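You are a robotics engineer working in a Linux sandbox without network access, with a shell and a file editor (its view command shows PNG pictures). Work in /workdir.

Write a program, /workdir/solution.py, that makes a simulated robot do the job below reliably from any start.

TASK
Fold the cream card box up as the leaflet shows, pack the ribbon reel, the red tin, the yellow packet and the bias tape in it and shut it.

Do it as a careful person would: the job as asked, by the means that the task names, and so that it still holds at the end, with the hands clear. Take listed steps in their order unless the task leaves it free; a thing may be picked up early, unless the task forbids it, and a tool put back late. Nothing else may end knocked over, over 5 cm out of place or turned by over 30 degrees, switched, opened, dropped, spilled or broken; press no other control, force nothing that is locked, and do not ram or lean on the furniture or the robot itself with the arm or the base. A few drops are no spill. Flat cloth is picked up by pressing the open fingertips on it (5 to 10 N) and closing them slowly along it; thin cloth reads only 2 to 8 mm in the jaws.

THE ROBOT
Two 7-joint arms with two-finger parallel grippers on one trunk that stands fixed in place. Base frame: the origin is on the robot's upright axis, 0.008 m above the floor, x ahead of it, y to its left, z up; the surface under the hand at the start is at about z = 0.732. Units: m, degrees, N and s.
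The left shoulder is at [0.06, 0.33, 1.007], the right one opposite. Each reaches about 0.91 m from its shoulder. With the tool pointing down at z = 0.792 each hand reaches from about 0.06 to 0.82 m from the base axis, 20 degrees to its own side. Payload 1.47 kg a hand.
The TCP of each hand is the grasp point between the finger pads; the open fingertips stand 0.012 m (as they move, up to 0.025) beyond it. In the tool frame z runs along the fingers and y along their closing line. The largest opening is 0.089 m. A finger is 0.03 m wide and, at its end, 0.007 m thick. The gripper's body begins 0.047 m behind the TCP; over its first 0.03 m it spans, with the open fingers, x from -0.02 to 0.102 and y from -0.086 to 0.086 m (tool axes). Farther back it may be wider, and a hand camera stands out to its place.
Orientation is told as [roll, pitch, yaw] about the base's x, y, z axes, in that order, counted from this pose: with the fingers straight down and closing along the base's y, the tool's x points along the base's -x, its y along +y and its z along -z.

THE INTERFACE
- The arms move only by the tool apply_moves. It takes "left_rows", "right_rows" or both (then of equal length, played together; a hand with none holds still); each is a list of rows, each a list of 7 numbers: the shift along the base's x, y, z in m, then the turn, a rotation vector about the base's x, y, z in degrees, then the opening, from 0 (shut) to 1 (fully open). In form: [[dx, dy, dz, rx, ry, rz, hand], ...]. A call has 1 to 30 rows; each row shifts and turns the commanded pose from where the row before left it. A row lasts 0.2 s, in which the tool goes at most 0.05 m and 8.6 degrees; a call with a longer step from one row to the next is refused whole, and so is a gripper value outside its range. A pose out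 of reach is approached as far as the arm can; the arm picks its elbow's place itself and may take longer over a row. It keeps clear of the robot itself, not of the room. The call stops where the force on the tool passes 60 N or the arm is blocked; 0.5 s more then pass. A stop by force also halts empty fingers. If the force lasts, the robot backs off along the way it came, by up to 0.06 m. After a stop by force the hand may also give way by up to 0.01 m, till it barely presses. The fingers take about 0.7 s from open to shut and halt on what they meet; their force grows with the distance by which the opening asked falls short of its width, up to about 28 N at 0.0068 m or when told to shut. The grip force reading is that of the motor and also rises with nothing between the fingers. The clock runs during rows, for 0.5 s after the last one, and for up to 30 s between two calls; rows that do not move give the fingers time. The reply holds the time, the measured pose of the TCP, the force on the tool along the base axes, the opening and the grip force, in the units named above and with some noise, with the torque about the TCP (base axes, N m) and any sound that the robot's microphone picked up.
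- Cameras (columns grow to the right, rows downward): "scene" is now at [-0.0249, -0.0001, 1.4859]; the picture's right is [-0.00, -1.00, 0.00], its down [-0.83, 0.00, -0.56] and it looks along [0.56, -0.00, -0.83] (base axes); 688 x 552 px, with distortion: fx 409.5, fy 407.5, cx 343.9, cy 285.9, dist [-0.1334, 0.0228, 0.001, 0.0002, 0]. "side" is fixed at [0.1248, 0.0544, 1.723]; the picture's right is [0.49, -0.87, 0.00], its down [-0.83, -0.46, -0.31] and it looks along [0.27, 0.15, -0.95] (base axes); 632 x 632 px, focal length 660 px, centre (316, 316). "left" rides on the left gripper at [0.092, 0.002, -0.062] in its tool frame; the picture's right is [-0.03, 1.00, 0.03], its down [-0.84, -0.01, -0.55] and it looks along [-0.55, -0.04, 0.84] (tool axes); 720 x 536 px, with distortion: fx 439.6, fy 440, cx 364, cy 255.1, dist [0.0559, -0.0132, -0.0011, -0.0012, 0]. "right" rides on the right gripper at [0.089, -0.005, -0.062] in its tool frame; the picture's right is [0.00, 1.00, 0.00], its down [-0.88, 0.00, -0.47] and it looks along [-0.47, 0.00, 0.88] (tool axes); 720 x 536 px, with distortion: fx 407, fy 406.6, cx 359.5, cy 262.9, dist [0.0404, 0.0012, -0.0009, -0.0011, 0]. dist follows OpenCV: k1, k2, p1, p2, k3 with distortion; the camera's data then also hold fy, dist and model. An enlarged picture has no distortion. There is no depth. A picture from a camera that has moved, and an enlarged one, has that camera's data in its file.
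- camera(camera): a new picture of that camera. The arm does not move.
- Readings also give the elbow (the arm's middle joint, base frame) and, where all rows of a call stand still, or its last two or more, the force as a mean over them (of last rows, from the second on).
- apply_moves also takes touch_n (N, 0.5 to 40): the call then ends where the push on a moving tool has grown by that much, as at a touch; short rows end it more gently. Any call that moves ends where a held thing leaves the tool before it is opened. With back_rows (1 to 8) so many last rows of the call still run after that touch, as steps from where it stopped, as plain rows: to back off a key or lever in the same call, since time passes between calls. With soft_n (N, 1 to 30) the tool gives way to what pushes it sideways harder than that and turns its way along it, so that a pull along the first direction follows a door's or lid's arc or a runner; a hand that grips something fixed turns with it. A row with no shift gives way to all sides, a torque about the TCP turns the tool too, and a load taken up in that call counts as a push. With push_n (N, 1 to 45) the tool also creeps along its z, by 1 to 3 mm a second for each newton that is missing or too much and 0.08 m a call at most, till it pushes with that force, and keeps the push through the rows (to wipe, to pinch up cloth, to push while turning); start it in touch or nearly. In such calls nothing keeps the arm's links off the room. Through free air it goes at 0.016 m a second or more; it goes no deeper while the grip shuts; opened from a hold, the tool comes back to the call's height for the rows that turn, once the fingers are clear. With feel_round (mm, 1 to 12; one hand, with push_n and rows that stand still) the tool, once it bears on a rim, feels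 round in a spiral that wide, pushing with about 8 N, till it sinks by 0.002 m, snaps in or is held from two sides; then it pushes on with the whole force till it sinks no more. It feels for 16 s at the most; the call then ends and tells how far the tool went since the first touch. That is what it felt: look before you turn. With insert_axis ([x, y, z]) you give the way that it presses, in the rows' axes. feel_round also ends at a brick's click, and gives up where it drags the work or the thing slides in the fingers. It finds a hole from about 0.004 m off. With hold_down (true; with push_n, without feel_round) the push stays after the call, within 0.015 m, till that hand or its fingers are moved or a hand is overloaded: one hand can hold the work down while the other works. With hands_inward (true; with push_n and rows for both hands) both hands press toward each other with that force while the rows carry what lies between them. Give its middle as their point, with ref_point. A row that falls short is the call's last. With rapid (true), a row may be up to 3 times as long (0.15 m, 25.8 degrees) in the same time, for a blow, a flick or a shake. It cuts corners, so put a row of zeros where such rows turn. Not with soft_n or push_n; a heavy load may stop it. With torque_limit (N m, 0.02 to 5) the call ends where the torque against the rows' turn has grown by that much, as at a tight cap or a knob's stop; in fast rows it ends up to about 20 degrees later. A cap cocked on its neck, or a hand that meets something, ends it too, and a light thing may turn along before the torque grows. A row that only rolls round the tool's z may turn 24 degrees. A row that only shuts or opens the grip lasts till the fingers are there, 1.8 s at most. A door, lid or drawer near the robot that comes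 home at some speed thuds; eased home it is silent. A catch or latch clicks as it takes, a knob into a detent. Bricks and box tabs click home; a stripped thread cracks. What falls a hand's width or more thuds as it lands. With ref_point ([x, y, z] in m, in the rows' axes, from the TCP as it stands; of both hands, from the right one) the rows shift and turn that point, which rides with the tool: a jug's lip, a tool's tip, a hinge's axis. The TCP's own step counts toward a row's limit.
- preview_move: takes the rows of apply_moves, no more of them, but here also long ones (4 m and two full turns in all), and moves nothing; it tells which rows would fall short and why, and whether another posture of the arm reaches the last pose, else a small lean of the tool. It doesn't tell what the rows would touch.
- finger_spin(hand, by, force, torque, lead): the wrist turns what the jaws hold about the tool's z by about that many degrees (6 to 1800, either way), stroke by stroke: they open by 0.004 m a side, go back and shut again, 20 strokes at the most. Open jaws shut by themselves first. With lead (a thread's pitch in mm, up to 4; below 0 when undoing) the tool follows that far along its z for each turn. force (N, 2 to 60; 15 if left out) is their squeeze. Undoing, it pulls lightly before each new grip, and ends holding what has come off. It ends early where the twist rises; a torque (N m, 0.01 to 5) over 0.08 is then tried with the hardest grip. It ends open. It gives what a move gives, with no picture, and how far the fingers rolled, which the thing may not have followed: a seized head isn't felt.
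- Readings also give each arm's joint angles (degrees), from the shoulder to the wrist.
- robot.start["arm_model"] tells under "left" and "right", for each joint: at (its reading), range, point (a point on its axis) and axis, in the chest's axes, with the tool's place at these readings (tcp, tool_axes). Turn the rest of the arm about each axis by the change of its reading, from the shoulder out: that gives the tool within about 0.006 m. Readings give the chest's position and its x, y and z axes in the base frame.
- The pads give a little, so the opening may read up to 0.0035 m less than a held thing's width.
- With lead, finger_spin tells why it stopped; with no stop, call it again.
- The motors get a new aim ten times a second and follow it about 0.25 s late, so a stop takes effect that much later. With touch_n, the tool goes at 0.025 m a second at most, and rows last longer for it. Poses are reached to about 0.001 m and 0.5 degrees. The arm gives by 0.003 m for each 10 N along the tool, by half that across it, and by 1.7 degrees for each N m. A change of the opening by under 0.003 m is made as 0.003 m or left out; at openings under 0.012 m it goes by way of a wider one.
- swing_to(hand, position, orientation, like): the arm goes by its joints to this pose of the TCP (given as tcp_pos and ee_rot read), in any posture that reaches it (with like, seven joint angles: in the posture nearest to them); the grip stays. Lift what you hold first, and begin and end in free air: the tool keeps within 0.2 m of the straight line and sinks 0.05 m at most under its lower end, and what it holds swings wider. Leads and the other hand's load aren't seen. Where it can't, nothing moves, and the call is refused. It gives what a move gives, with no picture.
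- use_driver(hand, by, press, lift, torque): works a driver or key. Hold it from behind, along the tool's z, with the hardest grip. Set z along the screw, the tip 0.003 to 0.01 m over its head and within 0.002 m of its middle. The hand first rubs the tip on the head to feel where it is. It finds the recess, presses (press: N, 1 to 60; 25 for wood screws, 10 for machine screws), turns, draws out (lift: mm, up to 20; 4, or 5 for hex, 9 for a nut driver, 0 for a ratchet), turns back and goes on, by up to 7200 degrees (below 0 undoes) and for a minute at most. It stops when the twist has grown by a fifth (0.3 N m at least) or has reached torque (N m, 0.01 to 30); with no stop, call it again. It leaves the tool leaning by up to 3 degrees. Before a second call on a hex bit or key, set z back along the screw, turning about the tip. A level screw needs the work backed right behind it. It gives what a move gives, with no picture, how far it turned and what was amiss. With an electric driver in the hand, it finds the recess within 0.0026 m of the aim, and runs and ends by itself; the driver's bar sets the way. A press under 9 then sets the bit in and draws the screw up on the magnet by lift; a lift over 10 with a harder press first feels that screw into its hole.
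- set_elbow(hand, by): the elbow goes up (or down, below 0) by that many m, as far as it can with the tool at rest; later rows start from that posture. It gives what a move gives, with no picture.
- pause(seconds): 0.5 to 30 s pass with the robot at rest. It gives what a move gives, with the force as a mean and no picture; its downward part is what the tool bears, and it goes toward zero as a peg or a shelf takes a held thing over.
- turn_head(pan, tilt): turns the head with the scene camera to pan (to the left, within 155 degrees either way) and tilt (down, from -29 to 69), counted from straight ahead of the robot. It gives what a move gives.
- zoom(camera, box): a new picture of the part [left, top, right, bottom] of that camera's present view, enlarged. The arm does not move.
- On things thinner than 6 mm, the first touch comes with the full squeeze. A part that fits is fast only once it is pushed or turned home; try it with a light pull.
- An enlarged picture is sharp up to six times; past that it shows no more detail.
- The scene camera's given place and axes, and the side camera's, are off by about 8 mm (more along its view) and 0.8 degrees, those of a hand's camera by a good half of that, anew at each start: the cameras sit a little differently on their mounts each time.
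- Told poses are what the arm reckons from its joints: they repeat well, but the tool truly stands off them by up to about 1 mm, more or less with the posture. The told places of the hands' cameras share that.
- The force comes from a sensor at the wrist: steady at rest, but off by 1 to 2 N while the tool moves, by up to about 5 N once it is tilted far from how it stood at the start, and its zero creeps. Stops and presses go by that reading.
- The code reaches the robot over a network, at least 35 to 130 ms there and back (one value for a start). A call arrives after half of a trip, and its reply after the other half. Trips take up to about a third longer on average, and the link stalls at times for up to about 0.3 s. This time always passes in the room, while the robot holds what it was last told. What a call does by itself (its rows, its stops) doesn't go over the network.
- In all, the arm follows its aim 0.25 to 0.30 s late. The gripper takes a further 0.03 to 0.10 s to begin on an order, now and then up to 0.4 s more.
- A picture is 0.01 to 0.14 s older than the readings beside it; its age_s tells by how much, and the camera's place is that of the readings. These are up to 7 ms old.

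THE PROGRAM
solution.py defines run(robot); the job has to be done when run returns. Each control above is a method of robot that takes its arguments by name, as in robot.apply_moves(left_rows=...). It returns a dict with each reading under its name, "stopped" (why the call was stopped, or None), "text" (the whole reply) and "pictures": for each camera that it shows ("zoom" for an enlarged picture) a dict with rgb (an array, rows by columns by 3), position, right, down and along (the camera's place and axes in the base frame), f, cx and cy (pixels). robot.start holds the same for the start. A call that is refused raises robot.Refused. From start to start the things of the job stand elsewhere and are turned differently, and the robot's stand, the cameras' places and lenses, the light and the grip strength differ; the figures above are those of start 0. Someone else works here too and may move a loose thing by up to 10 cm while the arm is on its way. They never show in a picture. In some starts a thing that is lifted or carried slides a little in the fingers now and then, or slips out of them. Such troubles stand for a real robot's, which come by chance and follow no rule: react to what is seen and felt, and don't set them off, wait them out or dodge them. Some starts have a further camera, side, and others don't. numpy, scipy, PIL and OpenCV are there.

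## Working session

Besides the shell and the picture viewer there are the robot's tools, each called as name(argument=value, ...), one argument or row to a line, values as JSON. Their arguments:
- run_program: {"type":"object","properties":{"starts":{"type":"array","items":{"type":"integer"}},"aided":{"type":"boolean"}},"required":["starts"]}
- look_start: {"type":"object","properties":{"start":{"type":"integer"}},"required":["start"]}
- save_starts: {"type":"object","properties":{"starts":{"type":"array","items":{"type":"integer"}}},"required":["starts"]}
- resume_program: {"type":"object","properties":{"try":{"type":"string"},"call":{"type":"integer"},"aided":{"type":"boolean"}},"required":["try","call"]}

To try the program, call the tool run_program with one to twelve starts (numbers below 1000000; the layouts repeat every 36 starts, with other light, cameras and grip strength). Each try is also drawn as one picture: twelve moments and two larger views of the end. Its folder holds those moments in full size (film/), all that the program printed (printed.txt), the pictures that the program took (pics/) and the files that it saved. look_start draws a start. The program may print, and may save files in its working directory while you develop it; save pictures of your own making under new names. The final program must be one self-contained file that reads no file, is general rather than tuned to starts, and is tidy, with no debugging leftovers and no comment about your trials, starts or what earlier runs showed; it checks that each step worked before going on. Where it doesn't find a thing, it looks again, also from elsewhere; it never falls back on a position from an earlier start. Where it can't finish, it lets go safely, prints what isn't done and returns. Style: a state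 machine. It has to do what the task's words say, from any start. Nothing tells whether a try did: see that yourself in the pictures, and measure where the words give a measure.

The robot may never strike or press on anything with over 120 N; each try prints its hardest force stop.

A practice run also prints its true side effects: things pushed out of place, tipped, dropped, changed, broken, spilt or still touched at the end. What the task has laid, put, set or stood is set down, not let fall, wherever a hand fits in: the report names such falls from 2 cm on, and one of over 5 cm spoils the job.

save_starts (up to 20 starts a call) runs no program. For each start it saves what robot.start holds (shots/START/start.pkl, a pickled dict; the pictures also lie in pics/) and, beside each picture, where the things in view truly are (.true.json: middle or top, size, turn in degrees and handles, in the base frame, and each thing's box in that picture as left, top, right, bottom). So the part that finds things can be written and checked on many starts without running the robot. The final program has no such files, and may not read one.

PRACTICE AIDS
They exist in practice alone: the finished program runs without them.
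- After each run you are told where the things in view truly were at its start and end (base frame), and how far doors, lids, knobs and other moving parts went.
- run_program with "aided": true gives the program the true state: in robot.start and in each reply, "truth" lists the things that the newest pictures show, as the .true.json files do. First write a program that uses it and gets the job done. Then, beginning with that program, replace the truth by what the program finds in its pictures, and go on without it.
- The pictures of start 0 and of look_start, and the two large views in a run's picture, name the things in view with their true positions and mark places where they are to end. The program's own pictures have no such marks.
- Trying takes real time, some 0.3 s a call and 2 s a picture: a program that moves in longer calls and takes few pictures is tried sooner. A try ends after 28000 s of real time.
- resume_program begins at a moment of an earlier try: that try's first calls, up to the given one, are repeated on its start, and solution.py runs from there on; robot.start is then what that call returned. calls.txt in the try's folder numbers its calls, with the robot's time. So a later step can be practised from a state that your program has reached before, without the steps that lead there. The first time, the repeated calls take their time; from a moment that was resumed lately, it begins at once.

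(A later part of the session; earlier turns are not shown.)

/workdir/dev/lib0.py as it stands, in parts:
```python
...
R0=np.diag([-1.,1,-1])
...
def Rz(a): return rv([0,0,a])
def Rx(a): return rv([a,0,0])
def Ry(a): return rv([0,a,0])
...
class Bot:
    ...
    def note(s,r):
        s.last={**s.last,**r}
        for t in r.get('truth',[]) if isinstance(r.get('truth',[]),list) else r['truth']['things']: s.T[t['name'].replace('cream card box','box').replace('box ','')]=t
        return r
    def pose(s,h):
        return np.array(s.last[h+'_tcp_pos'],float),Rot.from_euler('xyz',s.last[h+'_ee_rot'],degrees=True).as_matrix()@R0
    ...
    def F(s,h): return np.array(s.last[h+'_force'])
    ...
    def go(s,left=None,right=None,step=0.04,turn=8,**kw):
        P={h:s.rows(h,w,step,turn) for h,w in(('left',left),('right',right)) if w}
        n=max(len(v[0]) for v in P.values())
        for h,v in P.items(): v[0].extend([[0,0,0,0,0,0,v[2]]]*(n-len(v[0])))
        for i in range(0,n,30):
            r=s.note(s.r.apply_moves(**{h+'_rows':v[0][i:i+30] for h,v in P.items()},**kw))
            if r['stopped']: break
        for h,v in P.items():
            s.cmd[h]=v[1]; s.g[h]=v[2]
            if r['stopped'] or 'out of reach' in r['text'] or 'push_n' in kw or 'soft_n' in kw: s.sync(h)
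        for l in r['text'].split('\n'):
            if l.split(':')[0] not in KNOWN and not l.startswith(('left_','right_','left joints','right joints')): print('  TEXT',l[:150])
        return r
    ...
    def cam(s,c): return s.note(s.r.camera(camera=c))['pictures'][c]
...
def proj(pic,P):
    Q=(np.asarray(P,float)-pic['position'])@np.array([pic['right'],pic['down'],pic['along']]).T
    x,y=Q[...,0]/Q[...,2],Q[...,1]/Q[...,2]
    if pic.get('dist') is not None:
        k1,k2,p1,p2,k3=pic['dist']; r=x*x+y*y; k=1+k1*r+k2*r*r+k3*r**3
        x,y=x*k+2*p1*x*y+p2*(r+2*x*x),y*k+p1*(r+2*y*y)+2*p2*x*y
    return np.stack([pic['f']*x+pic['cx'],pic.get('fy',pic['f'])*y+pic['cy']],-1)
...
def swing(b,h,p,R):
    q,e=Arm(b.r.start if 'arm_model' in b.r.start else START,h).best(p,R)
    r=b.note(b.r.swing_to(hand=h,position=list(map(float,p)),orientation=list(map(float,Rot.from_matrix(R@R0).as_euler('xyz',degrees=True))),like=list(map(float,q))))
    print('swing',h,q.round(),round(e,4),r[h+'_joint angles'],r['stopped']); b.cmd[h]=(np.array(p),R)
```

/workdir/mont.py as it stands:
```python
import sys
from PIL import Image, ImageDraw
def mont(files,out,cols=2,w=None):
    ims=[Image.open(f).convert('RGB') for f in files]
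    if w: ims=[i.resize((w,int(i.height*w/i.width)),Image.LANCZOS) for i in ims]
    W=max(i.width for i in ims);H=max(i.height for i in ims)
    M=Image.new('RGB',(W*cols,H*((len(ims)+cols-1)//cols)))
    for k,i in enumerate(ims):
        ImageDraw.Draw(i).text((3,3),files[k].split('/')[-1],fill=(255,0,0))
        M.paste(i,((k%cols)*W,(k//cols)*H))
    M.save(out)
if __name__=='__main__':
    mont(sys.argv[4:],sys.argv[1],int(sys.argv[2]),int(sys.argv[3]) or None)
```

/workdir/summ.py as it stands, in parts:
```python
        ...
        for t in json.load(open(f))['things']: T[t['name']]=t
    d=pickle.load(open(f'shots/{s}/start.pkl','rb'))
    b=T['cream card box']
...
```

run_program(
  starts=[0],
  aided=true,
)

```text
start 0: the program ran to its end; ended at 42 s after 23 calls; force stops 0; side effects: notions box is still touched; picture: runs/009_start0/film.png
truly, at the start (base frame, m): cream card box middle [0.425, 0.212, 0.734], turned 13.0 degrees; ribbon reel middle [0.315, 0.028, 0.741], turned 18.0 degrees; cream card box inside top [0.425, 0.214, 0.735], turned 13.0 degrees; red tin middle [0.535, -0.102, 0.741], turned 76.0 degrees; yellow packet middle [0.322, -0.1, 0.741], turned 95.0 degrees; bias tape middle [0.414, -0.05, 0.741], turned 48.0 degrees; cream card box back wall middle [0.401, 0.318, 0.734], turned to -0.0 degrees (shut 90.0, open 0.0); cream card box right back ear middle [0.512, 0.342, 0.734], turned to 0.0 degrees (shut 90.0, open 0.0); cream card box right side middle [0.536, 0.237, 0.734], turned to -0.0 degrees (shut 90.0, open 0.0); cream card box inner wall middle [0.462, 0.049, 0.734], turned to -0.0 degrees (shut 90.0, open 0.0); cream card box lid middle [0.378, 0.418, 0.734], turned to 0.0 degrees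 (shut 90.0, open 0.0); cream card box left back ear middle [0.291, 0.292, 0.734], turned to 0.0 degrees (shut 90.0, open 0.0); cream card box right lid wing middle [0.478, 0.444, 0.734], turned to 0.0 degrees (shut 90.0, open 0.0); cream card box left side middle [0.315, 0.187, 0.734], turned to -0.0 degrees (shut 90.0, open 0.0); cream card box wall top middle [0.456, 0.077, 0.734], turned to -0.0 degrees (shut 90.0, open 0.0); cream card box front wall middle [0.449, 0.107, 0.734], turned to -0.0 degrees (shut 90.0, open 0.0)
truly, at the end (base frame, m): cream card box middle [0.425, 0.214, 0.734], turned 13.0 degrees; ribbon reel middle [0.315, 0.028, 0.741], turned 18.0 degrees; cream card box inside top [0.425, 0.215, 0.735], turned 13.0 degrees; red tin middle [0.535, -0.102, 0.741], turned 76.0 degrees; yellow packet middle [0.322, -0.1, 0.741], turned 95.0 degrees; bias tape middle [0.414, -0.05, 0.741], turned 48.0 degrees; cream card box front wall middle [0.45, 0.108, 0.734], turned to 0.1 degrees (shut 90.0, open 0.0); cream card box right side middle [0.535, 0.24, 0.734], turned to 0.0 degrees (shut 90.0, open 0.0); cream card box wall top middle [0.457, 0.079, 0.734], turned to -0.0 degrees (shut 90.0, open 0.0); cream card box right back ear middle [0.51, 0.344, 0.734], turned to -0.0 degrees (shut 90.0, open 0.0); cream card box back wall middle [0.4, 0.319, 0.734], turned to -0.0 degrees (shut 90.0, open 0.0); cream card box inner wall middle [0.464, 0.051, 0.734], turned to -0.0 degrees (shut 90.0, open 0.0); cream card box right front ear middle [0.56, 0.135, 0.734], turned to -0.0 degrees (shut 90.0, open 0.0); cream card box left front ear middle [0.34, 0.083, 0.734], turned to 0.1 degrees (shut 90.0, open 0.0); cream card box left side middle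 [0.315, 0.188, 0.734], turned to 0.0 degrees (shut 90.0, open 0.0); cream card box right lid wing middle [0.475, 0.446, 0.734], turned to 0.0 degrees (shut 90.0, open 0.0)
truly, parts that move: cream card box back wall turns from 90 (shut) to 0 (open) degrees: -0 at the start, -0.1 to -0 on the way, -0 at the end; cream card box right back ear turns from 90 (shut) to 0 (open) degrees: 0 at the start, 0 to 0 on the way, -0 at the end; cream card box right side turns from 90 (shut) to 0 (open) degrees: -0 at the start, -0 to 11.1 on the way, 0 at the end; cream card box inner wall turns from 90 (shut) to 0 (open) degrees: -0 at the start, -0 to -0 on the way, -0 at the end; cream card box lid turns from 90 (shut) to 0 (open) degrees: 0 at the start, 0 to 0 on the way, 0 at the end; cream card box left back ear turns from 90 (shut) to 0 (open) degrees: 0 at the start, 0 to 0 on the way, 0 at the end; cream card box right lid wing turns from 90 (shut) to 0 (open) degrees: 0 at the start, 0 to 0 on the way, 0 at the end; cream card box left side turns from 90 (shut) to 0 (open) degrees: -0 at the start, -0 to -0 on the way, 0 at the end
```

```bash
cd /workdir; D=$(ls -d runs/* | tail -1); cat $D/log.txt; python3 mont.py m.png 3 500 $(ls $D/pics/*.png | tail -3)
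```

```text
swing left [-14. -25.  -0. 146.  -0.  64.  90.] 0.0 [-13.1, -25.1, -0.4, 146.2, -0.1, 64.2, 89.6] None
swing right [ 38.  23.   0.  92.  -0.  65. 115.] 0.0 [38.4, 23.2, -0.4, 92.3, 0.1, 64.6, 115.2] None
  TEXT stopped in row 11 (left hand): the force on the tool changed by as much as was asked; the commanded pose now lies on the row's line, as far along as t
touch [144.6  29.7   0.5] F [-0.5  0.   1.6] FR [-0.1  0.2  0.2] 0.0889 [-0.0, -0.0, 0.0] [0.425, 0.212, 0.734] 0
  TEXT stopped in row 10 (right hand): the force on the tool changed by as much as was asked; the commanded pose now lies on the row's line, as far along as 
hold [144.6  29.7   0.7] F [ 0.5 -0.1  0.5] FR [-1.9 -1.1  8.5] 0.0889 [0.0, 0.0, 0.0] [0.426, 0.213, 0.734] 0
in 142 [142.2  29.9   1.1] F [ 0.3 -0.2  0.3] FR [-1.6 -1.2  8.5] 0.0889 [0.0, 0.0, 0.0] [0.426, 0.214, 0.734] 0
in 141 [140.9  30.2   1.2] F [ 0.5 -0.3  0.5] FR [-1.9 -1.   8.5] 0.0889 [0.0, 0.0, 0.0] [0.426, 0.214, 0.734] 0
in 140 [140.4  30.3   1.5] F [ 1.8 -0.5  0.3] FR [-1.8 -1.   8.6] 0.0889 [0.4, 0.0, 0.0] [0.426, 0.214, 0.734] 0
in 139 [140.3  30.5   1.4] F [3.5 0.5 0.1] FR [-1.8 -1.2  8.7] 0.0889 [0.6, 0.0, 0.0] [0.426, 0.214, 0.734] 0
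arc 3 [140.1  30.8   3.5] F [ 3.5  0.5 -0.8] FR [-1.9 -1.1  8.6] 0.0889 [3.0, 0.0, 0.0] [0.426, 0.214, 0.734] 0
arc 6 [139.9  30.8   5.7] F [ 3.5  1.1 -1. ] FR [-1.9 -1.1  8.6] 0.0889 [4.9, 0.0, 0.0] [0.426, 0.214, 0.734] 0
arc 10 [138.9  31.3   8.3] F [ 3.7  1.  -1.7] FR [-2.2 -0.9  8.8] 0.0889 [7.9, 0.0, 0.0] [0.425, 0.214, 0.734] 0
arc 15 [138.   31.5  10.9] F [ 4.7  1.9 -2.2] FR [-2.5 -1.   9. ] 0.0889 [11.1, 0.0, 0.0] [0.425, 0.214, 0.734] 0
arc 20 [136.1  29.6  16.7] F [ 0.4 -0.3  0.1] FR [-2.3 -0.8  8.8] 0.0889 [0.0, -0.0, -0.0] [0.425, 0.214, 0.734] 0
arc 30 [132.5  29.5  22.9] F [ 0.1 -0.2 -0.3] FR [-2.3 -0.7  8.7] 0.0889 [0.0, -0.0, -0.0] [0.425, 0.214, 0.734] 0
arc 40 [127.   29.7  27.5] F [ 0.4 -0.3  0.1] FR [-2.2 -0.7  8.6] 0.0889 [0.0, -0.0, -0.0] [0.425, 0.214, 0.734] 0
arc 50 [120.4  29.7  30.4] F [ 0.2 -0.4  0. ] FR [-2.3 -0.9  8.5] 0.0889 [0.0, -0.0, -0.0] [0.425, 0.214, 0.734] 0
arc 60 [112.8  30.2  32.3] F [ 0.4 -0.3  0.2] FR [-2.3 -0.7  8.6] 0.0889 [0.0, -0.0, -0.0] [0.425, 0.214, 0.734] 0
```

View /workdir/m.png

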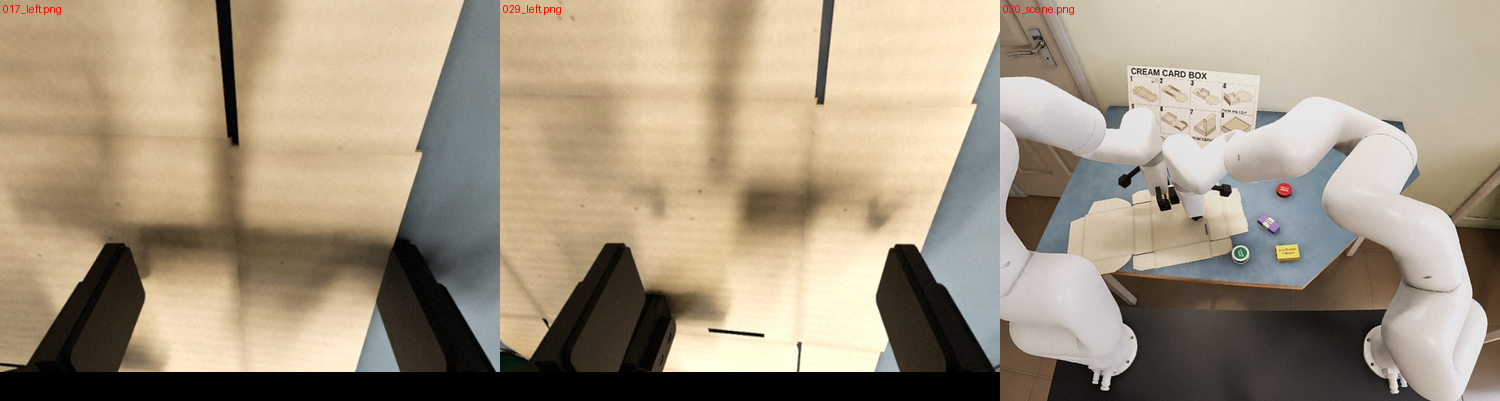

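```bash
cd /workdir; cat > dev/e3.py <<'E'
import sys
def run(robot):
    sys.stdout=open('log.txt','w',buffering=1)
    b=Bot(robot); sc=robot.start['pictures']['scene']
    c=np.array(b.T['box']['centre']); B=Rz(b.T['box']['yaw']); c[2]=0.732
    W=lambda u,v,w: c+B@np.array([u,v,w])/1000
    RL=B@Ry(3)@Rz(-90)@R0; RR=B@Rz(90)@R0
    def tip(u,w,R=RL): return (W(u,10,w)-R@[0,0.0445,0.012],R,1)
    def sh(t): 
        p,R=b.pose('left'); F=B.T@b.F('left'); a=np.radians(b.T['right side']['now'])
        print(t,(B.T@(p+R@[0,0.0445,0.012]-c)*1000).round(1),'Frad %.1f Ftan %.1f'%(F[0]*np.cos(a)+F[2]*np.sin(a),F[0]*np.sin(a)-F[2]*np.cos(a)),'FR',(B.T@b.F('right')).round(1),b.last['left_width'],[b.T.get(n,{}).get('now') for n in('right side','right front ear','right back ear')],b.T['box']['centre'],b.T['box']['yaw'],b.T['box']['tilt'])
    swing(b,'left',W(-20,200,200),RL); swing(b,'right',W(50,-200,200),RR)
    b.go(right=[(W(-20,-55,100),RR,1),(W(-20,-55,22),)],left=[tip(144,80),tip(144,8)])
    b.go(left=[tip(144,-5)],step=0.001,touch_n=3); sh('touch')
    p,R=b.pose('left'); w0=(p+R@[0,0.0445,0.012]-c)[2]*1000
    b.go(right=[(W(-20,-55,5),)],step=0.001,touch_n=3)
    b.go(right=[(b.cmd['right'][0]+[0,0,-0.012],)]+[(None,)]*3); sh('hold')
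    for u in np.arange(141,130,-2):
        b.go(left=[tip(u,w0)]+[(None,)]*2); sh('in %g'%u)
        if np.linalg.norm(b.F('left')[:2])>9: break
    L=u-87
    for a in (5,10,15,20,25,30,40,50,60,70):
        t=np.radians(a)
        b.go(left=[tip(87+L*np.cos(t),w0+L*np.sin(t))]+[(None,)]*2,step=0.002); sh('arc %g'%a)
    b.cam('left')
    for a in (60,50,40,30,20):
        t=np.radians(a)
        b.go(left=[tip(87+L*np.cos(t),w0+L*np.sin(t))]+[(None,)]*2,step=0.002); sh('arc %g'%a)
    b.go(left=[tip(87+60*np.cos(t),w0+60*np.sin(t))]+[(None,)]*2,step=0.002); sh('off')
    b.cam('left')
    for i in range(3): b.note(robot.pause(seconds=5)); sh('wait')
E
cat dev/lib0.py dev/e3.py > solution.py
```

```text
(no output)
```

run_program(
  starts=[0],
  aided=true,
)

```text
start 0: the program ran to its end; ended at 76 s after 32 calls; force stops 0; side effects: notions box is still touched; picture: runs/010_start0/film.png
truly, at the start (base frame, m): cream card box middle [0.425, 0.212, 0.734], turned 13.0 degrees; ribbon reel middle [0.315, 0.028, 0.741], turned 18.0 degrees; cream card box inside top [0.425, 0.214, 0.735], turned 13.0 degrees; red tin middle [0.535, -0.102, 0.741], turned 76.0 degrees; yellow packet middle [0.322, -0.1, 0.741], turned 95.0 degrees; bias tape middle [0.414, -0.05, 0.741], turned 48.0 degrees; cream card box back wall middle [0.401, 0.318, 0.734], turned to -0.0 degrees (shut 90.0, open 0.0); cream card box right back ear middle [0.512, 0.342, 0.734], turned to 0.0 degrees (shut 90.0, open 0.0); cream card box right side middle [0.536, 0.237, 0.734], turned to -0.0 degrees (shut 90.0, open 0.0); cream card box inner wall middle [0.462, 0.049, 0.734], turned to -0.0 degrees (shut 90.0, open 0.0); cream card box lid middle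 [0.378, 0.418, 0.734], turned to 0.0 degrees (shut 90.0, open 0.0); cream card box left back ear middle [0.291, 0.292, 0.734], turned to 0.0 degrees (shut 90.0, open 0.0); cream card box right lid wing middle [0.478, 0.444, 0.734], turned to 0.0 degrees (shut 90.0, open 0.0); cream card box left side middle [0.315, 0.187, 0.734], turned to -0.0 degrees (shut 90.0, open 0.0); cream card box wall top middle [0.456, 0.077, 0.734], turned to -0.0 degrees (shut 90.0, open 0.0); cream card box front wall middle [0.449, 0.107, 0.734], turned to -0.0 degrees (shut 90.0, open 0.0)
truly, at the end (base frame, m): cream card box middle [0.425, 0.216, 0.734], turned 13.0 degrees; ribbon reel middle [0.315, 0.028, 0.741], turned 18.0 degrees; cream card box inside top [0.425, 0.217, 0.735], turned 13.0 degrees; red tin middle [0.535, -0.102, 0.741], turned 76.0 degrees; yellow packet middle [0.322, -0.1, 0.741], turned 95.0 degrees; bias tape middle [0.414, -0.05, 0.741], turned 48.0 degrees; cream card box right side middle [0.533, 0.241, 0.744], turned to 23.5 degrees (shut 90.0, open 0.0); cream card box front wall middle [0.45, 0.11, 0.734], turned to 0.0 degrees (shut 90.0, open 0.0); cream card box wall top middle [0.456, 0.081, 0.734], turned to -0.0 degrees (shut 90.0, open 0.0); cream card box right back ear middle [0.508, 0.346, 0.744], turned to 0.0 degrees (shut 90.0, open 0.0); cream card box left front ear middle [0.339, 0.085, 0.734], turned to 0.0 degrees (shut 90.0, open 0.0); cream card box left side middle [0.315, 0.19, 0.734], turned to 0.0 degrees (shut 90.0, open 0.0); cream card box inner wall middle [0.463, 0.053, 0.734], turned to -0.0 degrees (shut 90.0, open 0.0); cream card box right front ear middle [0.557, 0.136, 0.744], turned to -0.0 degrees (shut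 90.0, open 0.0); cream card box back wall middle [0.4, 0.321, 0.734], turned to 0.0 degrees (shut 90.0, open 0.0); cream card box left back ear middle [0.291, 0.295, 0.734], turned to 0.0 degrees (shut 90.0, open 0.0)
truly, parts that move: cream card box back wall turns from 90 (shut) to 0 (open) degrees: -0 at the start, -0 to -0 on the way, 0 at the end; cream card box right back ear turns from 90 (shut) to 0 (open) degrees: 0 at the start, 0 to 0 on the way, 0 at the end; cream card box right side turns from 90 (shut) to 0 (open) degrees: -0 at the start, -0 to 62.6 on the way, 23.5 at the end; cream card box inner wall turns from 90 (shut) to 0 (open) degrees: -0 at the start, -0 to -0 on the way, -0 at the end; cream card box lid turns from 90 (shut) to 0 (open) degrees: 0 at the start, 0 to 0 on the way, 0 at the end; cream card box left back ear turns from 90 (shut) to 0 (open) degrees: 0 at the start, 0 to 0 on the way, 0 at the end; cream card box right lid wing turns from 90 (shut) to 0 (open) degrees: 0 at the start, 0 to 0 on the way, 0 at the end; cream card box left side turns from 90 (shut) to 0 (open) degrees: -0 at the start, -0 to -0 on the way, 0 at the end
```

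```bash
cd /workdir; D=$(ls -d runs/* | tail -1); cat $D/log.txt
```

```text
swing left [-13. -27.  -0. 148.  -0.  62.  90.] 0.0 [-13.4, -27.2, -0.1, 148.1, -0.1, 62.2, 89.7] None
swing right [ 38.  23.   0.  92.  -0.  65. 115.] 0.0 [38.0, 23.2, 0.1, 92.1, -0.2, 64.7, 115.1] None
  TEXT stopped in row 12 (left hand): the force on the tool changed by as much as was asked; the commanded pose now lies on the row's line, as far along as t
touch [143.8   9.8   0.3] Frad -0.6 Ftan -2.2 FR [-0.1  0.2  0.1] 0.0889 [-0.0, -0.0, 0.0] [0.425, 0.212, 0.734] 13.0 0
  TEXT stopped in row 10 (right hand): the force on the tool changed by as much as was asked; the commanded pose now lies on the row's line, as far along as 
hold [143.6   9.7   0.6] Frad -0.1 Ftan -0.5 FR [-3.3 -3.2 17.6] 0.0889 [0.0, 0.0, 0.0] [0.427, 0.215, 0.734] 13.0 0
in 141 [141.5  10.3   1.1] Frad 1.6 Ftan 0.2 FR [-3.4 -3.2 17.4] 0.0889 [0.3, 0.0, 0.0] [0.427, 0.215, 0.734] 13.0 0
in 139 [141.1  10.4   1.7] Frad 4.4 Ftan -0.1 FR [-3.4 -3.1 17.5] 0.0889 [1.2, 0.0, 0.0] [0.427, 0.215, 0.734] 13.0 0
in 137 [141.   11.5   2.3] Frad 6.8 Ftan 0.5 FR [-3.5 -3.1 17.6] 0.0889 [1.8, 0.0, 0.0] [0.426, 0.215, 0.734] 13.0 0
in 135 [140.2  11.8   2.5] Frad 8.7 Ftan 0.3 FR [-4.  -3.1 17.7] 0.0889 [2.0, 0.0, 0.0] [0.426, 0.215, 0.734] 13.0 0
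in 133 [139.4  12.3   3.5] Frad 10.2 Ftan 0.9 FR [-4.5 -3.2 17.9] 0.0889 [2.7, 0.0, 0.0] [0.425, 0.215, 0.734] 13.0 0
arc 5 [138.8  12.8   6.5] Frad 9.6 Ftan 2.0 FR [-5.1 -3.3 18.2] 0.0892 [6.5, 0.0, 0.0] [0.425, 0.215, 0.734] 13.0 0
arc 10 [138.2  12.9  10.4] Frad 9.2 Ftan 2.8 FR [-5.2 -3.2 18.1] 0.0892 [10.5, 0.0, 0.0] [0.425, 0.215, 0.734] 13.0 0
arc 15 [137.   13.4  14. ] Frad 9.3 Ftan 4.1 FR [-5.4 -3.2 18.3] 0.0892 [14.5, 0.0, 0.0] [0.424, 0.215, 0.734] 14.0 0
arc 20 [135.5  13.2  18.5] Frad 9.4 Ftan 3.9 FR [-5.5 -3.  18.3] 0.0892 [19.7, 0.0, 0.0] [0.424, 0.215, 0.734] 14.0 0
arc 25 [134.1  13.   22.2] Frad 8.2 Ftan 4.3 FR [-5.4 -3.2 18.3] 0.0892 [23.9, 0.0, 0.0] [0.424, 0.215, 0.734] 14.0 0
arc 30 [132.1  13.2  25.9] Frad 8.2 Ftan 4.1 FR [-5.5 -3.3 18.3] 0.0892 [28.6, 0.0, 0.0] [0.424, 0.215, 0.734] 14.0 0
arc 40 [127.5  12.8  32.7] Frad 6.7 Ftan 4.0 FR [-5.3 -3.1 18.1] 0.0892 [37.5, 0.0, 0.0] [0.424, 0.215, 0.734] 14.0 0
arc 50 [121.8  12.8  39.3] Frad 7.2 Ftan 4.1 FR [-5.4 -3.1 18.1] 0.0892 [46.9, 0.0, 0.0] [0.424, 0.215, 0.734] 14.0 0
arc 60 [115.1  12.8  44.6] Frad 7.0 Ftan 3.8 FR [-5.3 -3.  18. ] 0.0892 [56.2, 0.0, 0.0] [0.424, 0.215, 0.734] 13.0 0
arc 70 [109.9  12.5  47.7] Frad 7.5 Ftan 8.3 FR [-7.3 -4.5 18.9] 0.0889 [62.6, 0.0, 0.0] [0.424, 0.215, 0.734] 13.0 0
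arc 60 [114.4  12.8  44.8] Frad 7.3 Ftan 2.1 FR [-5.2 -3.1 17.8] 0.0889 [56.6, 0.0, 0.0] [0.424, 0.215, 0.734] 13.0 0
arc 50 [121.2  12.8  39.6] Frad 6.9 Ftan 1.3 FR [-5.2 -2.9 17.8] 0.0889 [47.4, 0.0, 0.0] [0.424, 0.215, 0.734] 13.0 0
arc 40 [126.5  12.7  34. ] Frad 6.5 Ftan 0.3 FR [-5.2 -2.9 17.7] 0.0889 [39.0, 0.0, 0.0] [0.424, 0.215, 0.734] 13.0 0
arc 30 [130.9  12.8  27.5] Frad 7.4 Ftan -0.3 FR [-5.2 -3.  17.7] 0.0889 [30.3, 0.0, 0.0] [0.424, 0.215, 0.734] 13.0 0
arc 20 [134.9  12.8  20.2] Frad 6.8 Ftan -1.3 FR [-5.2 -2.9 17.6] 0.0889 [21.6, 0.0, 0.0] [0.424, 0.215, 0.734] 13.0 0
off [142.7  10.8  20.9] Frad 0.3 Ftan -0.1 FR [-4.6 -2.5 17.4] 0.0889 [23.5, 0.0, 0.0] [0.425, 0.216, 0.734] 13.0 0
wait [142.7  10.8  20.9] Frad 0.3 Ftan 0.0 FR [-4.4 -2.3 17.1] 0.0889 [23.5, 0.0, 0.0] [0.425, 0.216, 0.734] 13.0 0
wait [142.7  10.8  20.9] Frad 0.4 Ftan -0.1 FR [-4.1 -2.  17.1] 0.0889 [23.5, -0.0, 0.0] [0.425, 0.216, 0.734] 13.0 0
wait [142.7  10.8  20.9] Frad 0.2 Ftan 0.1 FR [-3.8 -1.9 16.8] 0.0889 [23.5, -0.0, 0.0] [0.425, 0.216, 0.734] 13.0 0
```

```bash
cd /workdir; cat > dev/e4.py <<'E'
import sys
def run(robot):
    sys.stdout=open('log.txt','w',buffering=1)
    b=Bot(robot); sc=robot.start['pictures']['scene']
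    c=np.array(b.T['box']['centre']); B=Rz(b.T['box']['yaw']); c[2]=0.732
    W=lambda u,v,w: c+B@np.array([u,v,w])/1000
    RL=B@Ry(3)@Rz(-90)@R0; RR=B@Rx(20)@Rz(90)@R0
    def tip(u,w,R=RL): return (W(u,30,w)-R@[0,0.0445,0.012],R,1)
    def arc(a,L,off=0): t=np.radians(a); return tip(87+L*np.cos(t)+off*np.sin(t),w0+L*np.sin(t)-off*np.cos(t))
    def sh(t): 
        p,R=b.pose('left'); F=B.T@b.F('left'); a=np.radians(b.T['right side']['now'])
        print(t,(B.T@(p+R@[0,0.0445,0.012]-c)*1000).round(1),'Frad %.1f Ftan %.1f'%(F[0]*np.cos(a)+F[2]*np.sin(a),F[0]*np.sin(a)-F[2]*np.cos(a)),'FR',(B.T@b.F('right')).round(1),[b.T.get(n,{}).get('now') for n in('right side','right front ear','right back ear')],b.T['box']['centre'],b.T['box']['yaw'],b.T['box']['tilt'])
    swing(b,'left',W(-20,200,200),RL); swing(b,'right',W(50,-200,200),RR)
    b.go(right=[(W(-35,-70,100),RR,1),(W(-35,-70,27),)],left=[tip(146,80),tip(146,8)])
    b.go(left=[tip(146,-5)],step=0.001,touch_n=3); sh('touch')
    p,R=b.pose('left'); w0=(p+R@[0,0.0445,0.012]-c)[2]*1000
    b.go(right=[(W(-35,-70,5),)],step=0.001,touch_n=3)
    b.go(right=[(b.cmd['right'][0]+[-0.002,-0.003,-0.012],)]+[(None,)]*3); sh('hold')
    for u in np.arange(139,130,-2):
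        b.go(left=[tip(u,w0)]+[(None,)]*2); sh('in %g'%u)
        if np.linalg.norm(b.F('left')[:2])>8: break
    L=u-87
    b.go(left=[arc(a,L) for a in range(5,61,5)]); sh('60')
    b.go(left=[arc(62,44,1),arc(64,42,2)]); sh('slide')
    lo=60
    for top in (75,90,110,130,150,165,175):
        b.go(left=[arc(a,42,2) for a in range(lo,top+1,5)]+[(None,)]*2); sh('to %g'%top)
        lo=max(40,int(top*0.5/5)*5)
        b.go(left=[arc(a,42,2+max(0,90-a)*0.25) for a in range(top,lo-1,-5)]+[(None,)]*2); sh('  back')
        if top in (90,150): b.cam('left')
    for i in range(2): b.note(robot.pause(seconds=20)); sh('wait')
    b.cam('left')
E
cat dev/lib0.py dev/e4.py > solution.py
```

```text
(no output)
```

run_program(
  starts=[0],
  aided=true,
)

```text
start 0: the program ran to its end; ended at 127 s after 32 calls; force stops 0; side effects: notions box is still touched; picture: runs/011_start0/film.png
truly, at the start (base frame, m): cream card box middle [0.425, 0.212, 0.734], turned 13.0 degrees; ribbon reel middle [0.315, 0.028, 0.741], turned 18.0 degrees; cream card box inside top [0.425, 0.214, 0.735], turned 13.0 degrees; red tin middle [0.535, -0.102, 0.741], turned 76.0 degrees; yellow packet middle [0.322, -0.1, 0.741], turned 95.0 degrees; bias tape middle [0.414, -0.05, 0.741], turned 48.0 degrees; cream card box back wall middle [0.401, 0.318, 0.734], turned to -0.0 degrees (shut 90.0, open 0.0); cream card box right back ear middle [0.512, 0.342, 0.734], turned to 0.0 degrees (shut 90.0, open 0.0); cream card box right side middle [0.536, 0.237, 0.734], turned to -0.0 degrees (shut 90.0, open 0.0); cream card box inner wall middle [0.462, 0.049, 0.734], turned to -0.0 degrees (shut 90.0, open 0.0); cream card box lid middle [0.378, 0.418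, 0.734], turned to 0.0 degrees (shut 90.0, open 0.0); cream card box left back ear middle [0.291, 0.292, 0.734], turned to 0.0 degrees (shut 90.0, open 0.0); cream card box right lid wing middle [0.478, 0.444, 0.734], turned to 0.0 degrees (shut 90.0, open 0.0); cream card box left side middle [0.315, 0.187, 0.734], turned to -0.0 degrees (shut 90.0, open 0.0); cream card box wall top middle [0.456, 0.077, 0.734], turned to -0.0 degrees (shut 90.0, open 0.0); cream card box front wall middle [0.449, 0.107, 0.734], turned to -0.0 degrees (shut 90.0, open 0.0)
truly, at the end (base frame, m): cream card box middle [0.426, 0.213, 0.734], turned 13.0 degrees; ribbon reel middle [0.315, 0.028, 0.741], turned 18.0 degrees; cream card box inside top [0.425, 0.214, 0.735], turned 13.0 degrees; red tin middle [0.535, -0.102, 0.741], turned 76.0 degrees; yellow packet middle [0.322, -0.1, 0.741], turned 95.0 degrees; bias tape middle [0.414, -0.05, 0.741], turned 48.0 degrees; cream card box front wall middle [0.45, 0.107, 0.734], turned to 0.0 degrees (shut 90.0, open 0.0); cream card box wall top middle [0.456, 0.078, 0.734], turned to -0.0 degrees (shut 90.0, open 0.0); cream card box left front ear middle [0.339, 0.083, 0.734], turned to 0.0 degrees (shut 90.0, open 0.0); cream card box right side middle [0.536, 0.238, 0.734], turned to -0.0 degrees (shut 90.0, open 0.0); cream card box inner wall middle [0.463, 0.049, 0.734], turned to -0.0 degrees (shut 90.0, open 0.0); cream card box left side middle [0.315, 0.188, 0.734], turned to 0.0 degrees (shut 90.0, open 0.0); cream card box back wall middle [0.402, 0.318, 0.734], turned to -0.0 degrees (shut 90.0, open 0.0); cream card box right back ear middle [0.512, 0.343, 0.734], turned to 0.0 degrees (shut 90.0, open 0.0); cream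 card box right front ear middle [0.56, 0.133, 0.734], turned to 0.0 degrees (shut 90.0, open 0.0); cream card box left back ear middle [0.292, 0.292, 0.734], turned to -0.0 degrees (shut 90.0, open 0.0)
truly, parts that move: cream card box back wall turns from 90 (shut) to 0 (open) degrees: -0 at the start, -0 to -0 on the way, -0 at the end; cream card box right back ear turns from 90 (shut) to 0 (open) degrees: 0 at the start, 0 to 0 on the way, 0 at the end; cream card box right side turns from 90 (shut) to 0 (open) degrees: -0 at the start, -0 to -0 on the way, -0 at the end; cream card box inner wall turns from 90 (shut) to 0 (open) degrees: -0 at the start, -0 to -0 on the way, -0 at the end; cream card box lid turns from 90 (shut) to 0 (open) degrees: 0 at the start, 0 to 0 on the way, 0 at the end; cream card box left back ear turns from 90 (shut) to 0 (open) degrees: 0 at the start, 0 to 0 on the way, -0 at the end; cream card box right lid wing turns from 90 (shut) to 0 (open) degrees: 0 at the start, 0 to 0 on the way, -0 at the end; cream card box left side turns from 90 (shut) to 0 (open) degrees: -0 at the start, -0 to -0 on the way, 0 at the end
```

```bash
cd /workdir; D=$(ls -d runs/* | tail -1); cat $D/log.txt
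```

```text
swing left [-13. -27.  -0. 148.  -0.  62.  90.] 0.0 [-12.5, -27.2, -0.9, 148.0, -0.7, 62.4, 90.1] None
swing right [ 32.  19.   0. 102.  23.  55.  96.] 0.0 [32.7, 18.3, -1.0, 102.2, 23.5, 54.9, 96.0] None
  TEXT stopped in row 10 (left hand): the force on the tool changed by as much as was asked; the commanded pose now lies on the row's line, as far along as t
touch [145.8  30.6   0.6] Frad 0.3 Ftan -0.7 FR [-0.2  0.1  0.3] [-0.0, -0.0, 0.0] [0.425, 0.212, 0.734] 13.0 0
  TEXT stopped in row 12 (right hand): the force on the tool changed by as much as was asked; the commanded pose now lies on the row's line, as far along as 
hold [145.8  30.6   0.6] Frad 0.4 Ftan -0.4 FR [-2.6 -0.7 17.8] [-0.0, 0.0, -0.0] [0.425, 0.212, 0.734] 13.0 0
in 139 [139.5  29.6   1.4] Frad 0.7 Ftan -0.5 FR [-2.6 -0.6 17.8] [0.0, 0.0, -0.0] [0.425, 0.212, 0.734] 13.0 0
in 137 [138.7  30.2   1.5] Frad 3.0 Ftan -2.4 FR [-2.6 -0.6 17.7] [-0.0, 0.0, -0.0] [0.425, 0.213, 0.734] 13.0 0
in 135 [136.9  30.3   3.1] Frad 3.9 Ftan -3.0 FR [-2.6 -0.4 17.7] [-0.0, 0.0, 0.0] [0.425, 0.213, 0.734] 13.0 0
in 133 [134.4  29.9   3.2] Frad 2.7 Ftan -3.6 FR [-2.6 -0.5 17.8] [-0.0, 0.0, 0.0] [0.425, 0.213, 0.734] 13.0 0
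in 131 [132.6  29.8   3.1] Frad 2.6 Ftan -3.0 FR [-2.5 -0.6 17.6] [-0.0, 0.0, 0.0] [0.425, 0.213, 0.734] 13.0 0
60 [108.9  29.9  38.9] Frad 0.2 Ftan -0.1 FR [-2.7 -0.6 18.2] [-0.0, 0.0, 0.0] [0.425, 0.213, 0.734] 13.0 0
slide [107.4  30.3  37.3] Frad 0.5 Ftan -0.3 FR [-2.5 -0.3 17.8] [-0.0, 0.0, 0.0] [0.425, 0.213, 0.734] 13.0 0
to 75 [100.6  29.9  40.1] Frad 0.7 Ftan 0.1 FR [-2.5 -0.6 17.8] [-0.0, 0.0, 0.0] [0.425, 0.213, 0.734] 13.0 0
  back [128.5  30.4  16.1] Frad 0.1 Ftan -0.3 FR [-2.4 -0.4 17.6] [-0.0, 0.0, 0.0] [0.425, 0.213, 0.734] 13.0 0
to 90 [89.8 30.4 42.7] Frad 0.3 Ftan -0.3 FR [-2.4 -0.3 17.5] [-0.0, 0.0, 0.0] [0.425, 0.213, 0.734] 13.0 0
  back [126.6  29.7  21.1] Frad -0.2 Ftan -0.3 FR [-2.6 -0.4 17.5] [-0.0, 0.0, 0.0] [0.425, 0.213, 0.734] 13.0 0
to 110 [74.8 30.  41.2] Frad 0.4 Ftan -0.0 FR [-2.4 -0.4 17.6] [-0.0, 0.0, 0.0] [0.425, 0.213, 0.734] 13.0 0
  back [120.3  30.4  28.9] Frad 0.1 Ftan -0.3 FR [-2.3 -0.4 17.5] [-0.0, 0.0, 0.0] [0.425, 0.213, 0.734] 13.0 0
to 130 [62.3 30.  34.4] Frad 0.5 Ftan -0.0 FR [-2.4 -0.3 17.4] [-0.0, 0.0, 0.0] [0.425, 0.213, 0.734] 13.0 0
  back [112.5  30.4  35.1] Frad -0.2 Ftan -0.1 FR [-2.4 -0.4 17.5] [-0.0, 0.0, 0.0] [0.425, 0.213, 0.734] 13.0 0
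to 150 [52.  30.  24.1] Frad 0.3 Ftan -0.1 FR [-2.2 -0.3 17.2] [-0.0, 0.0, 0.0] [0.425, 0.213, 0.734] 13.0 0
  back [104.2  29.7  39.4] Frad 0.1 Ftan -0.6 FR [-2.2 -0.1 17.2] [-0.0, 0.0, 0.0] [0.425, 0.213, 0.734] 13.0 0
to 165 [47.8 30.3 13.6] Frad 0.4 Ftan -0.4 FR [-2.2 -0.2 17.4] [-0.0, 0.0, 0.0] [0.425, 0.213, 0.734] 13.0 0
  back [98.9 29.9 41.3] Frad 0.1 Ftan -0.2 FR [-2.1 -0.1 17.3] [-0.0, 0.0, 0.0] [0.425, 0.213, 0.734] 13.0 0
to 175 [46.3 30.4  6.9] Frad 0.2 Ftan -0.5 FR [-2.  -0.1 17.1] [-0.0, 0.0, 0.0] [0.425, 0.213, 0.734] 13.0 0
  back [95.2 30.1 42.2] Frad 0.4 Ftan -0.7 FR [-1.9 -0.2 17.2] [-0.0, 0.0, 0.0] [0.425, 0.213, 0.734] 13.0 0
wait [95.1 30.1 42.2] Frad 0.3 Ftan -0.8 FR [-1.6 -0.  17. ] [-0.0, 0.0, 0.0] [0.426, 0.213, 0.734] 13.0 0
wait [95.1 30.1 42.2] Frad 0.6 Ftan -0.7 FR [-1.9  0.  16.8] [-0.0, 0.0, 0.0] [0.426, 0.213, 0.734] 13.0 0
```

```bash
cd /workdir; sed -i 's/b.go(left=\[tip(u,w0)\]/b.go(left=[tip(u,w0-1.3)]/; s/np.arange(139,130,-2)/np.arange(141,130,-2)/' dev/e4.py; sed -i "s/and not l.startswith(('left_',/and 'as much as was asked' not in l and not l.startswith(('left_',/" dev/lib0.py; cat dev/lib0.py dev/e4.py > solution.py
```

```text
(no output)
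```

run_program(
  starts=[0],
  aided=true,
)

```text
start 0: the program ran to its end; ended at 127 s after 32 calls; force stops 0; side effects: notions box is still touched; picture: runs/012_start0/film.png
truly, at the start (base frame, m): cream card box middle [0.425, 0.212, 0.734], turned 13.0 degrees; ribbon reel middle [0.315, 0.028, 0.741], turned 18.0 degrees; cream card box inside top [0.425, 0.214, 0.735], turned 13.0 degrees; red tin middle [0.535, -0.102, 0.741], turned 76.0 degrees; yellow packet middle [0.322, -0.1, 0.741], turned 95.0 degrees; bias tape middle [0.414, -0.05, 0.741], turned 48.0 degrees; cream card box back wall middle [0.401, 0.318, 0.734], turned to -0.0 degrees (shut 90.0, open 0.0); cream card box right back ear middle [0.512, 0.342, 0.734], turned to 0.0 degrees (shut 90.0, open 0.0); cream card box right side middle [0.536, 0.237, 0.734], turned to -0.0 degrees (shut 90.0, open 0.0); cream card box inner wall middle [0.462, 0.049, 0.734], turned to -0.0 degrees (shut 90.0, open 0.0); cream card box lid middle [0.378, 0.418, 0.734], turned to 0.0 degrees (shut 90.0, open 0.0); cream card box left back ear middle [0.291, 0.292, 0.734], turned to 0.0 degrees (shut 90.0, open 0.0); cream card box right lid wing middle [0.478, 0.444, 0.734], turned to 0.0 degrees (shut 90.0, open 0.0); cream card box left side middle [0.315, 0.187, 0.734], turned to -0.0 degrees (shut 90.0, open 0.0); cream card box wall top middle [0.456, 0.077, 0.734], turned to -0.0 degrees (shut 90.0, open 0.0); cream card box front wall middle [0.449, 0.107, 0.734], turned to -0.0 degrees (shut 90.0, open 0.0)
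truly, at the end (base frame, m): cream card box middle [0.424, 0.213, 0.734], turned 13.0 degrees; ribbon reel middle [0.315, 0.028, 0.741], turned 18.0 degrees; cream card box inside top [0.424, 0.214, 0.735], turned 13.0 degrees; red tin middle [0.535, -0.102, 0.741], turned 76.0 degrees; yellow packet middle [0.322, -0.1, 0.741], turned 95.0 degrees; bias tape middle [0.414, -0.05, 0.741], turned 48.0 degrees; cream card box right side middle [0.51, 0.233, 0.76], turned to 87.3 degrees (shut 90.0, open 0.0); cream card box front wall middle [0.449, 0.107, 0.734], turned to 0.2 degrees (shut 90.0, open 0.0); cream card box wall top middle [0.456, 0.078, 0.734], turned to -0.0 degrees (shut 90.0, open 0.0); cream card box left front ear middle [0.339, 0.082, 0.734], turned to 0.7 degrees (shut 90.0, open 0.0); cream card box right back ear middle [0.501, 0.337, 0.759], turned to -31.2 degrees (shut 90.0, open 0.0); cream card box inner wall middle [0.462, 0.05, 0.734], turned to -0.0 degrees (shut 90.0, open 0.0); cream card box left side middle [0.314, 0.187, 0.734], turned to 0.0 degrees (shut 90.0, open 0.0); cream card box back wall middle [0.4, 0.318, 0.734], turned to -0.0 degrees (shut 90.0, open 0.0); cream card box right front ear middle [0.548, 0.136, 0.759], turned to -31.2 degrees (shut 90.0, open 0.0); cream card box left back ear middle [0.29, 0.292, 0.734], turned to -0.0 degrees (shut 90.0, open 0.0)
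truly, parts that move: cream card box back wall turns from 90 (shut) to 0 (open) degrees: -0 at the start, -0.1 to -0 on the way, -0 at the end; cream card box right back ear turns from 90 (shut) to 0 (open) degrees: 0 at the start, -44.4 to 0 on the way, -31.2 at the end; cream card box right side turns from 90 (shut) to 0 (open) degrees: -0 at the start, -0 to 151.7 on the way, 87.3 at the end; cream card box inner wall turns from 90 (shut) to 0 (open) degrees: -0 at the start, -0 to -0 on the way, -0 at the end; cream card box lid turns from 90 (shut) to 0 (open) degrees: 0 at the start, 0 to 0 on the way, 0 at the end; cream card box left back ear turns from 90 (shut) to 0 (open) degrees: 0 at the start, 0 to 0 on the way, -0 at the end; cream card box right lid wing turns from 90 (shut) to 0 (open) degrees: 0 at the start, 0 to 0 on the way, 0 at the end; cream card box left side turns from 90 (shut) to 0 (open) degrees: -0 at the start, -0 to -0 on the way, 0 at the end
```

```bash
cd /workdir; D=$(ls -d runs/* | tail -1); cat $D/log.txt
```

```text
swing left [-13. -27.  -0. 148.  -0.  62.  90.] 0.0 [-12.5, -27.2, -0.9, 148.0, -0.7, 62.4, 90.1] None
swing right [ 32.  19.   0. 102.  23.  55.  96.] 0.0 [32.7, 18.3, -1.0, 102.2, 23.5, 54.9, 96.0] None
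touch [145.8  30.6   0.6] Frad 0.3 Ftan -0.7 FR [-0.2  0.1  0.3] [-0.0, -0.0, 0.0] [0.425, 0.212, 0.734] 13.0 0
hold [145.8  30.6   0.6] Frad 0.4 Ftan -0.4 FR [-2.6 -0.7 17.8] [-0.0, 0.0, -0.0] [0.425, 0.212, 0.734] 13.0 0
in 141 [141.5  30.3   0.7] Frad 1.1 Ftan -1.8 FR [-2.6 -0.6 17.8] [-0.0, 0.0, -0.0] [0.425, 0.212, 0.734] 13.0 0
in 139 [139.6  29.7   0.6] Frad 1.8 Ftan -2.5 FR [-2.6 -0.6 17.7] [-0.0, 0.0, -0.0] [0.425, 0.212, 0.734] 13.0 0
in 137 [139.2  30.3   0.5] Frad 4.5 Ftan -1.6 FR [-2.7 -0.5 17.8] [-0.0, 0.0, -0.0] [0.425, 0.212, 0.734] 13.0 0
in 135 [137.9  31.7   0.5] Frad 7.3 Ftan -0.4 FR [-3.2 -1.  18.1] [0.0, 0.0, -0.0] [0.424, 0.213, 0.734] 13.0 0
in 133 [137.7  32.3   0.6] Frad 8.2 Ftan 0.1 FR [-3.5 -1.  18.2] [0.2, 0.0, -0.0] [0.424, 0.213, 0.734] 13.0 0
60 [114.8  32.8  43.1] Frad 6.7 Ftan 4.2 FR [-4.2 -1.3 18.7] [53.5, 0.0, -0.0] [0.423, 0.213, 0.734] 14.0 0
slide [114.   32.7  43.5] Frad 9.9 Ftan 3.6 FR [-4.3 -1.2 18.6] [54.4, 0.0, -0.0] [0.423, 0.213, 0.734] 14.0 0
to 75 [106.9  32.4  47.9] Frad 10.9 Ftan 4.3 FR [-4.2 -1.4 18.7] [63.9, 0.0, -0.0] [0.423, 0.213, 0.734] 14.0 0
  back [132.5  32.7  19.5] Frad 7.2 Ftan -0.9 FR [-4.3 -1.4 18.6] [20.9, 0.0, -0.0] [0.423, 0.213, 0.734] 14.0 0
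to 90 [97.1 32.3 51.7] Frad 13.1 Ftan 4.0 FR [-4.2 -1.2 18.3] [74.9, 0.0, -0.0] [0.423, 0.213, 0.734] 14.0 0
  back [130.2  32.2  24.7] Frad 6.4 Ftan -1.1 FR [-4.4 -1.4 18.6] [27.3, 0.0, -0.0] [0.423, 0.213, 0.734] 14.0 0
to 110 [75.8 30.5 42.8] Frad 1.4 Ftan 3.2 FR [-4.3 -1.5 18.5] [102.9, 0.0, -0.0] [0.423, 0.213, 0.734] 14.0 0
  back [120.   30.2  28.9] Frad 0.2 Ftan 0.1 FR [-4.  -1.1 18.3] [53.7, 0.0, -0.0] [0.423, 0.212, 0.734] 13.0 0
to 130 [62.8 29.9 37.5] Frad 3.0 Ftan 4.0 FR [-3.7 -1.  18.2] [122.0, 0.0, -0.0] [0.423, 0.212, 0.734] 13.0 0
  back [112.9  30.2  35.4] Frad 0.0 Ftan -0.4 FR [-3.8 -0.9 18.1] [63.1, 0.0, -0.0] [0.423, 0.212, 0.734] 13.0 0
to 150 [55.2 30.1 28.6] Frad 2.7 Ftan 7.9 FR [-3.7 -1.  18. ] [138.6, -7.7, -7.7] [0.423, 0.213, 0.734] 13.0 0
  back [104.2  29.9  40.4] Frad 0.5 Ftan 0.0 FR [-3.7 -0.8 18. ] [74.2, -1.2, -1.2] [0.424, 0.213, 0.734] 13.0 0
to 165 [54.7 30.  23.2] Frad 1.9 Ftan 14.3 FR [-3.7 -0.8 18. ] [145.2, -22.8, -22.7] [0.424, 0.213, 0.734] 13.0 0
  back [99.5 30.8 42. ] Frad 0.2 Ftan 0.1 FR [-3.6 -0.8 17.9] [81.4, -9.8, -9.8] [0.424, 0.213, 0.734] 13.0 0
to 175 [54.2 30.3 18.2] Frad 2.4 Ftan 17.3 FR [-3.3 -0.7 17.7] [151.7, -44.5, -44.4] [0.424, 0.213, 0.734] 13.0 0
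  back [94.9 30.7 42.5] Frad 0.6 Ftan 0.5 FR [-3.3 -0.8 17.9] [87.3, -31.2, -31.2] [0.424, 0.213, 0.734] 13.0 0
wait [94.9 30.7 42.6] Frad 0.7 Ftan 0.4 FR [-2.9 -0.5 17.7] [87.3, -31.2, -31.2] [0.424, 0.213, 0.734] 13.0 0
wait [94.9 30.7 42.6] Frad 0.6 Ftan 0.6 FR [-3.1 -0.3 17.4] [87.3, -31.2, -31.2] [0.424, 0.213, 0.734] 13.0 0
```

```bash
cd /workdir
cat > dev/top.py <<'E'
import sys; sys.path.insert(0,'dev')
from lib0 import *
import json
T=[]
for s in range(36):
    d=pickle.load(open(f'shots/{s}/start.pkl','rb')); z=json.load(open(f'shots/{s}/pics/000_scene.true.json'))['things']; z=[t for t in z if t['name']=='cream card box'][0]['foot_top_z'][0]
    k=230
    Y,X=np.meshgrid(np.arange(0.8,-0.6,-1/k),np.arange(1.1,0.1,-1/k))
    m=proj(d['pictures']['scene'],np.dstack([X,Y,X*0+z])).astype(np.float32)
    im=cv2.remap(d['pictures']['scene']['rgb'],m[...,0],m[...,1],cv2.INTER_AREA)[...,::-1].copy()
    px=lambda x,y:(int((0.8-y)*k),int((1.1-x)*k))
    for y in(.33,-.33): cv2.circle(im,px(.06,y),int(.70*k),(0,255,0),1)
    cv2.drawMarker(im,px(.43,.08),(0,0,255),0,8); cv2.putText(im,str(s),(2,20),0,.7,(0,0,255),2)
    T.append(im)
cv2.imwrite('m.png',np.vstack([np.hstack(T[i:i+6]) for i in range(0,36,6)]))
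E
python3 dev/top.py
```

```text
(no output)
```

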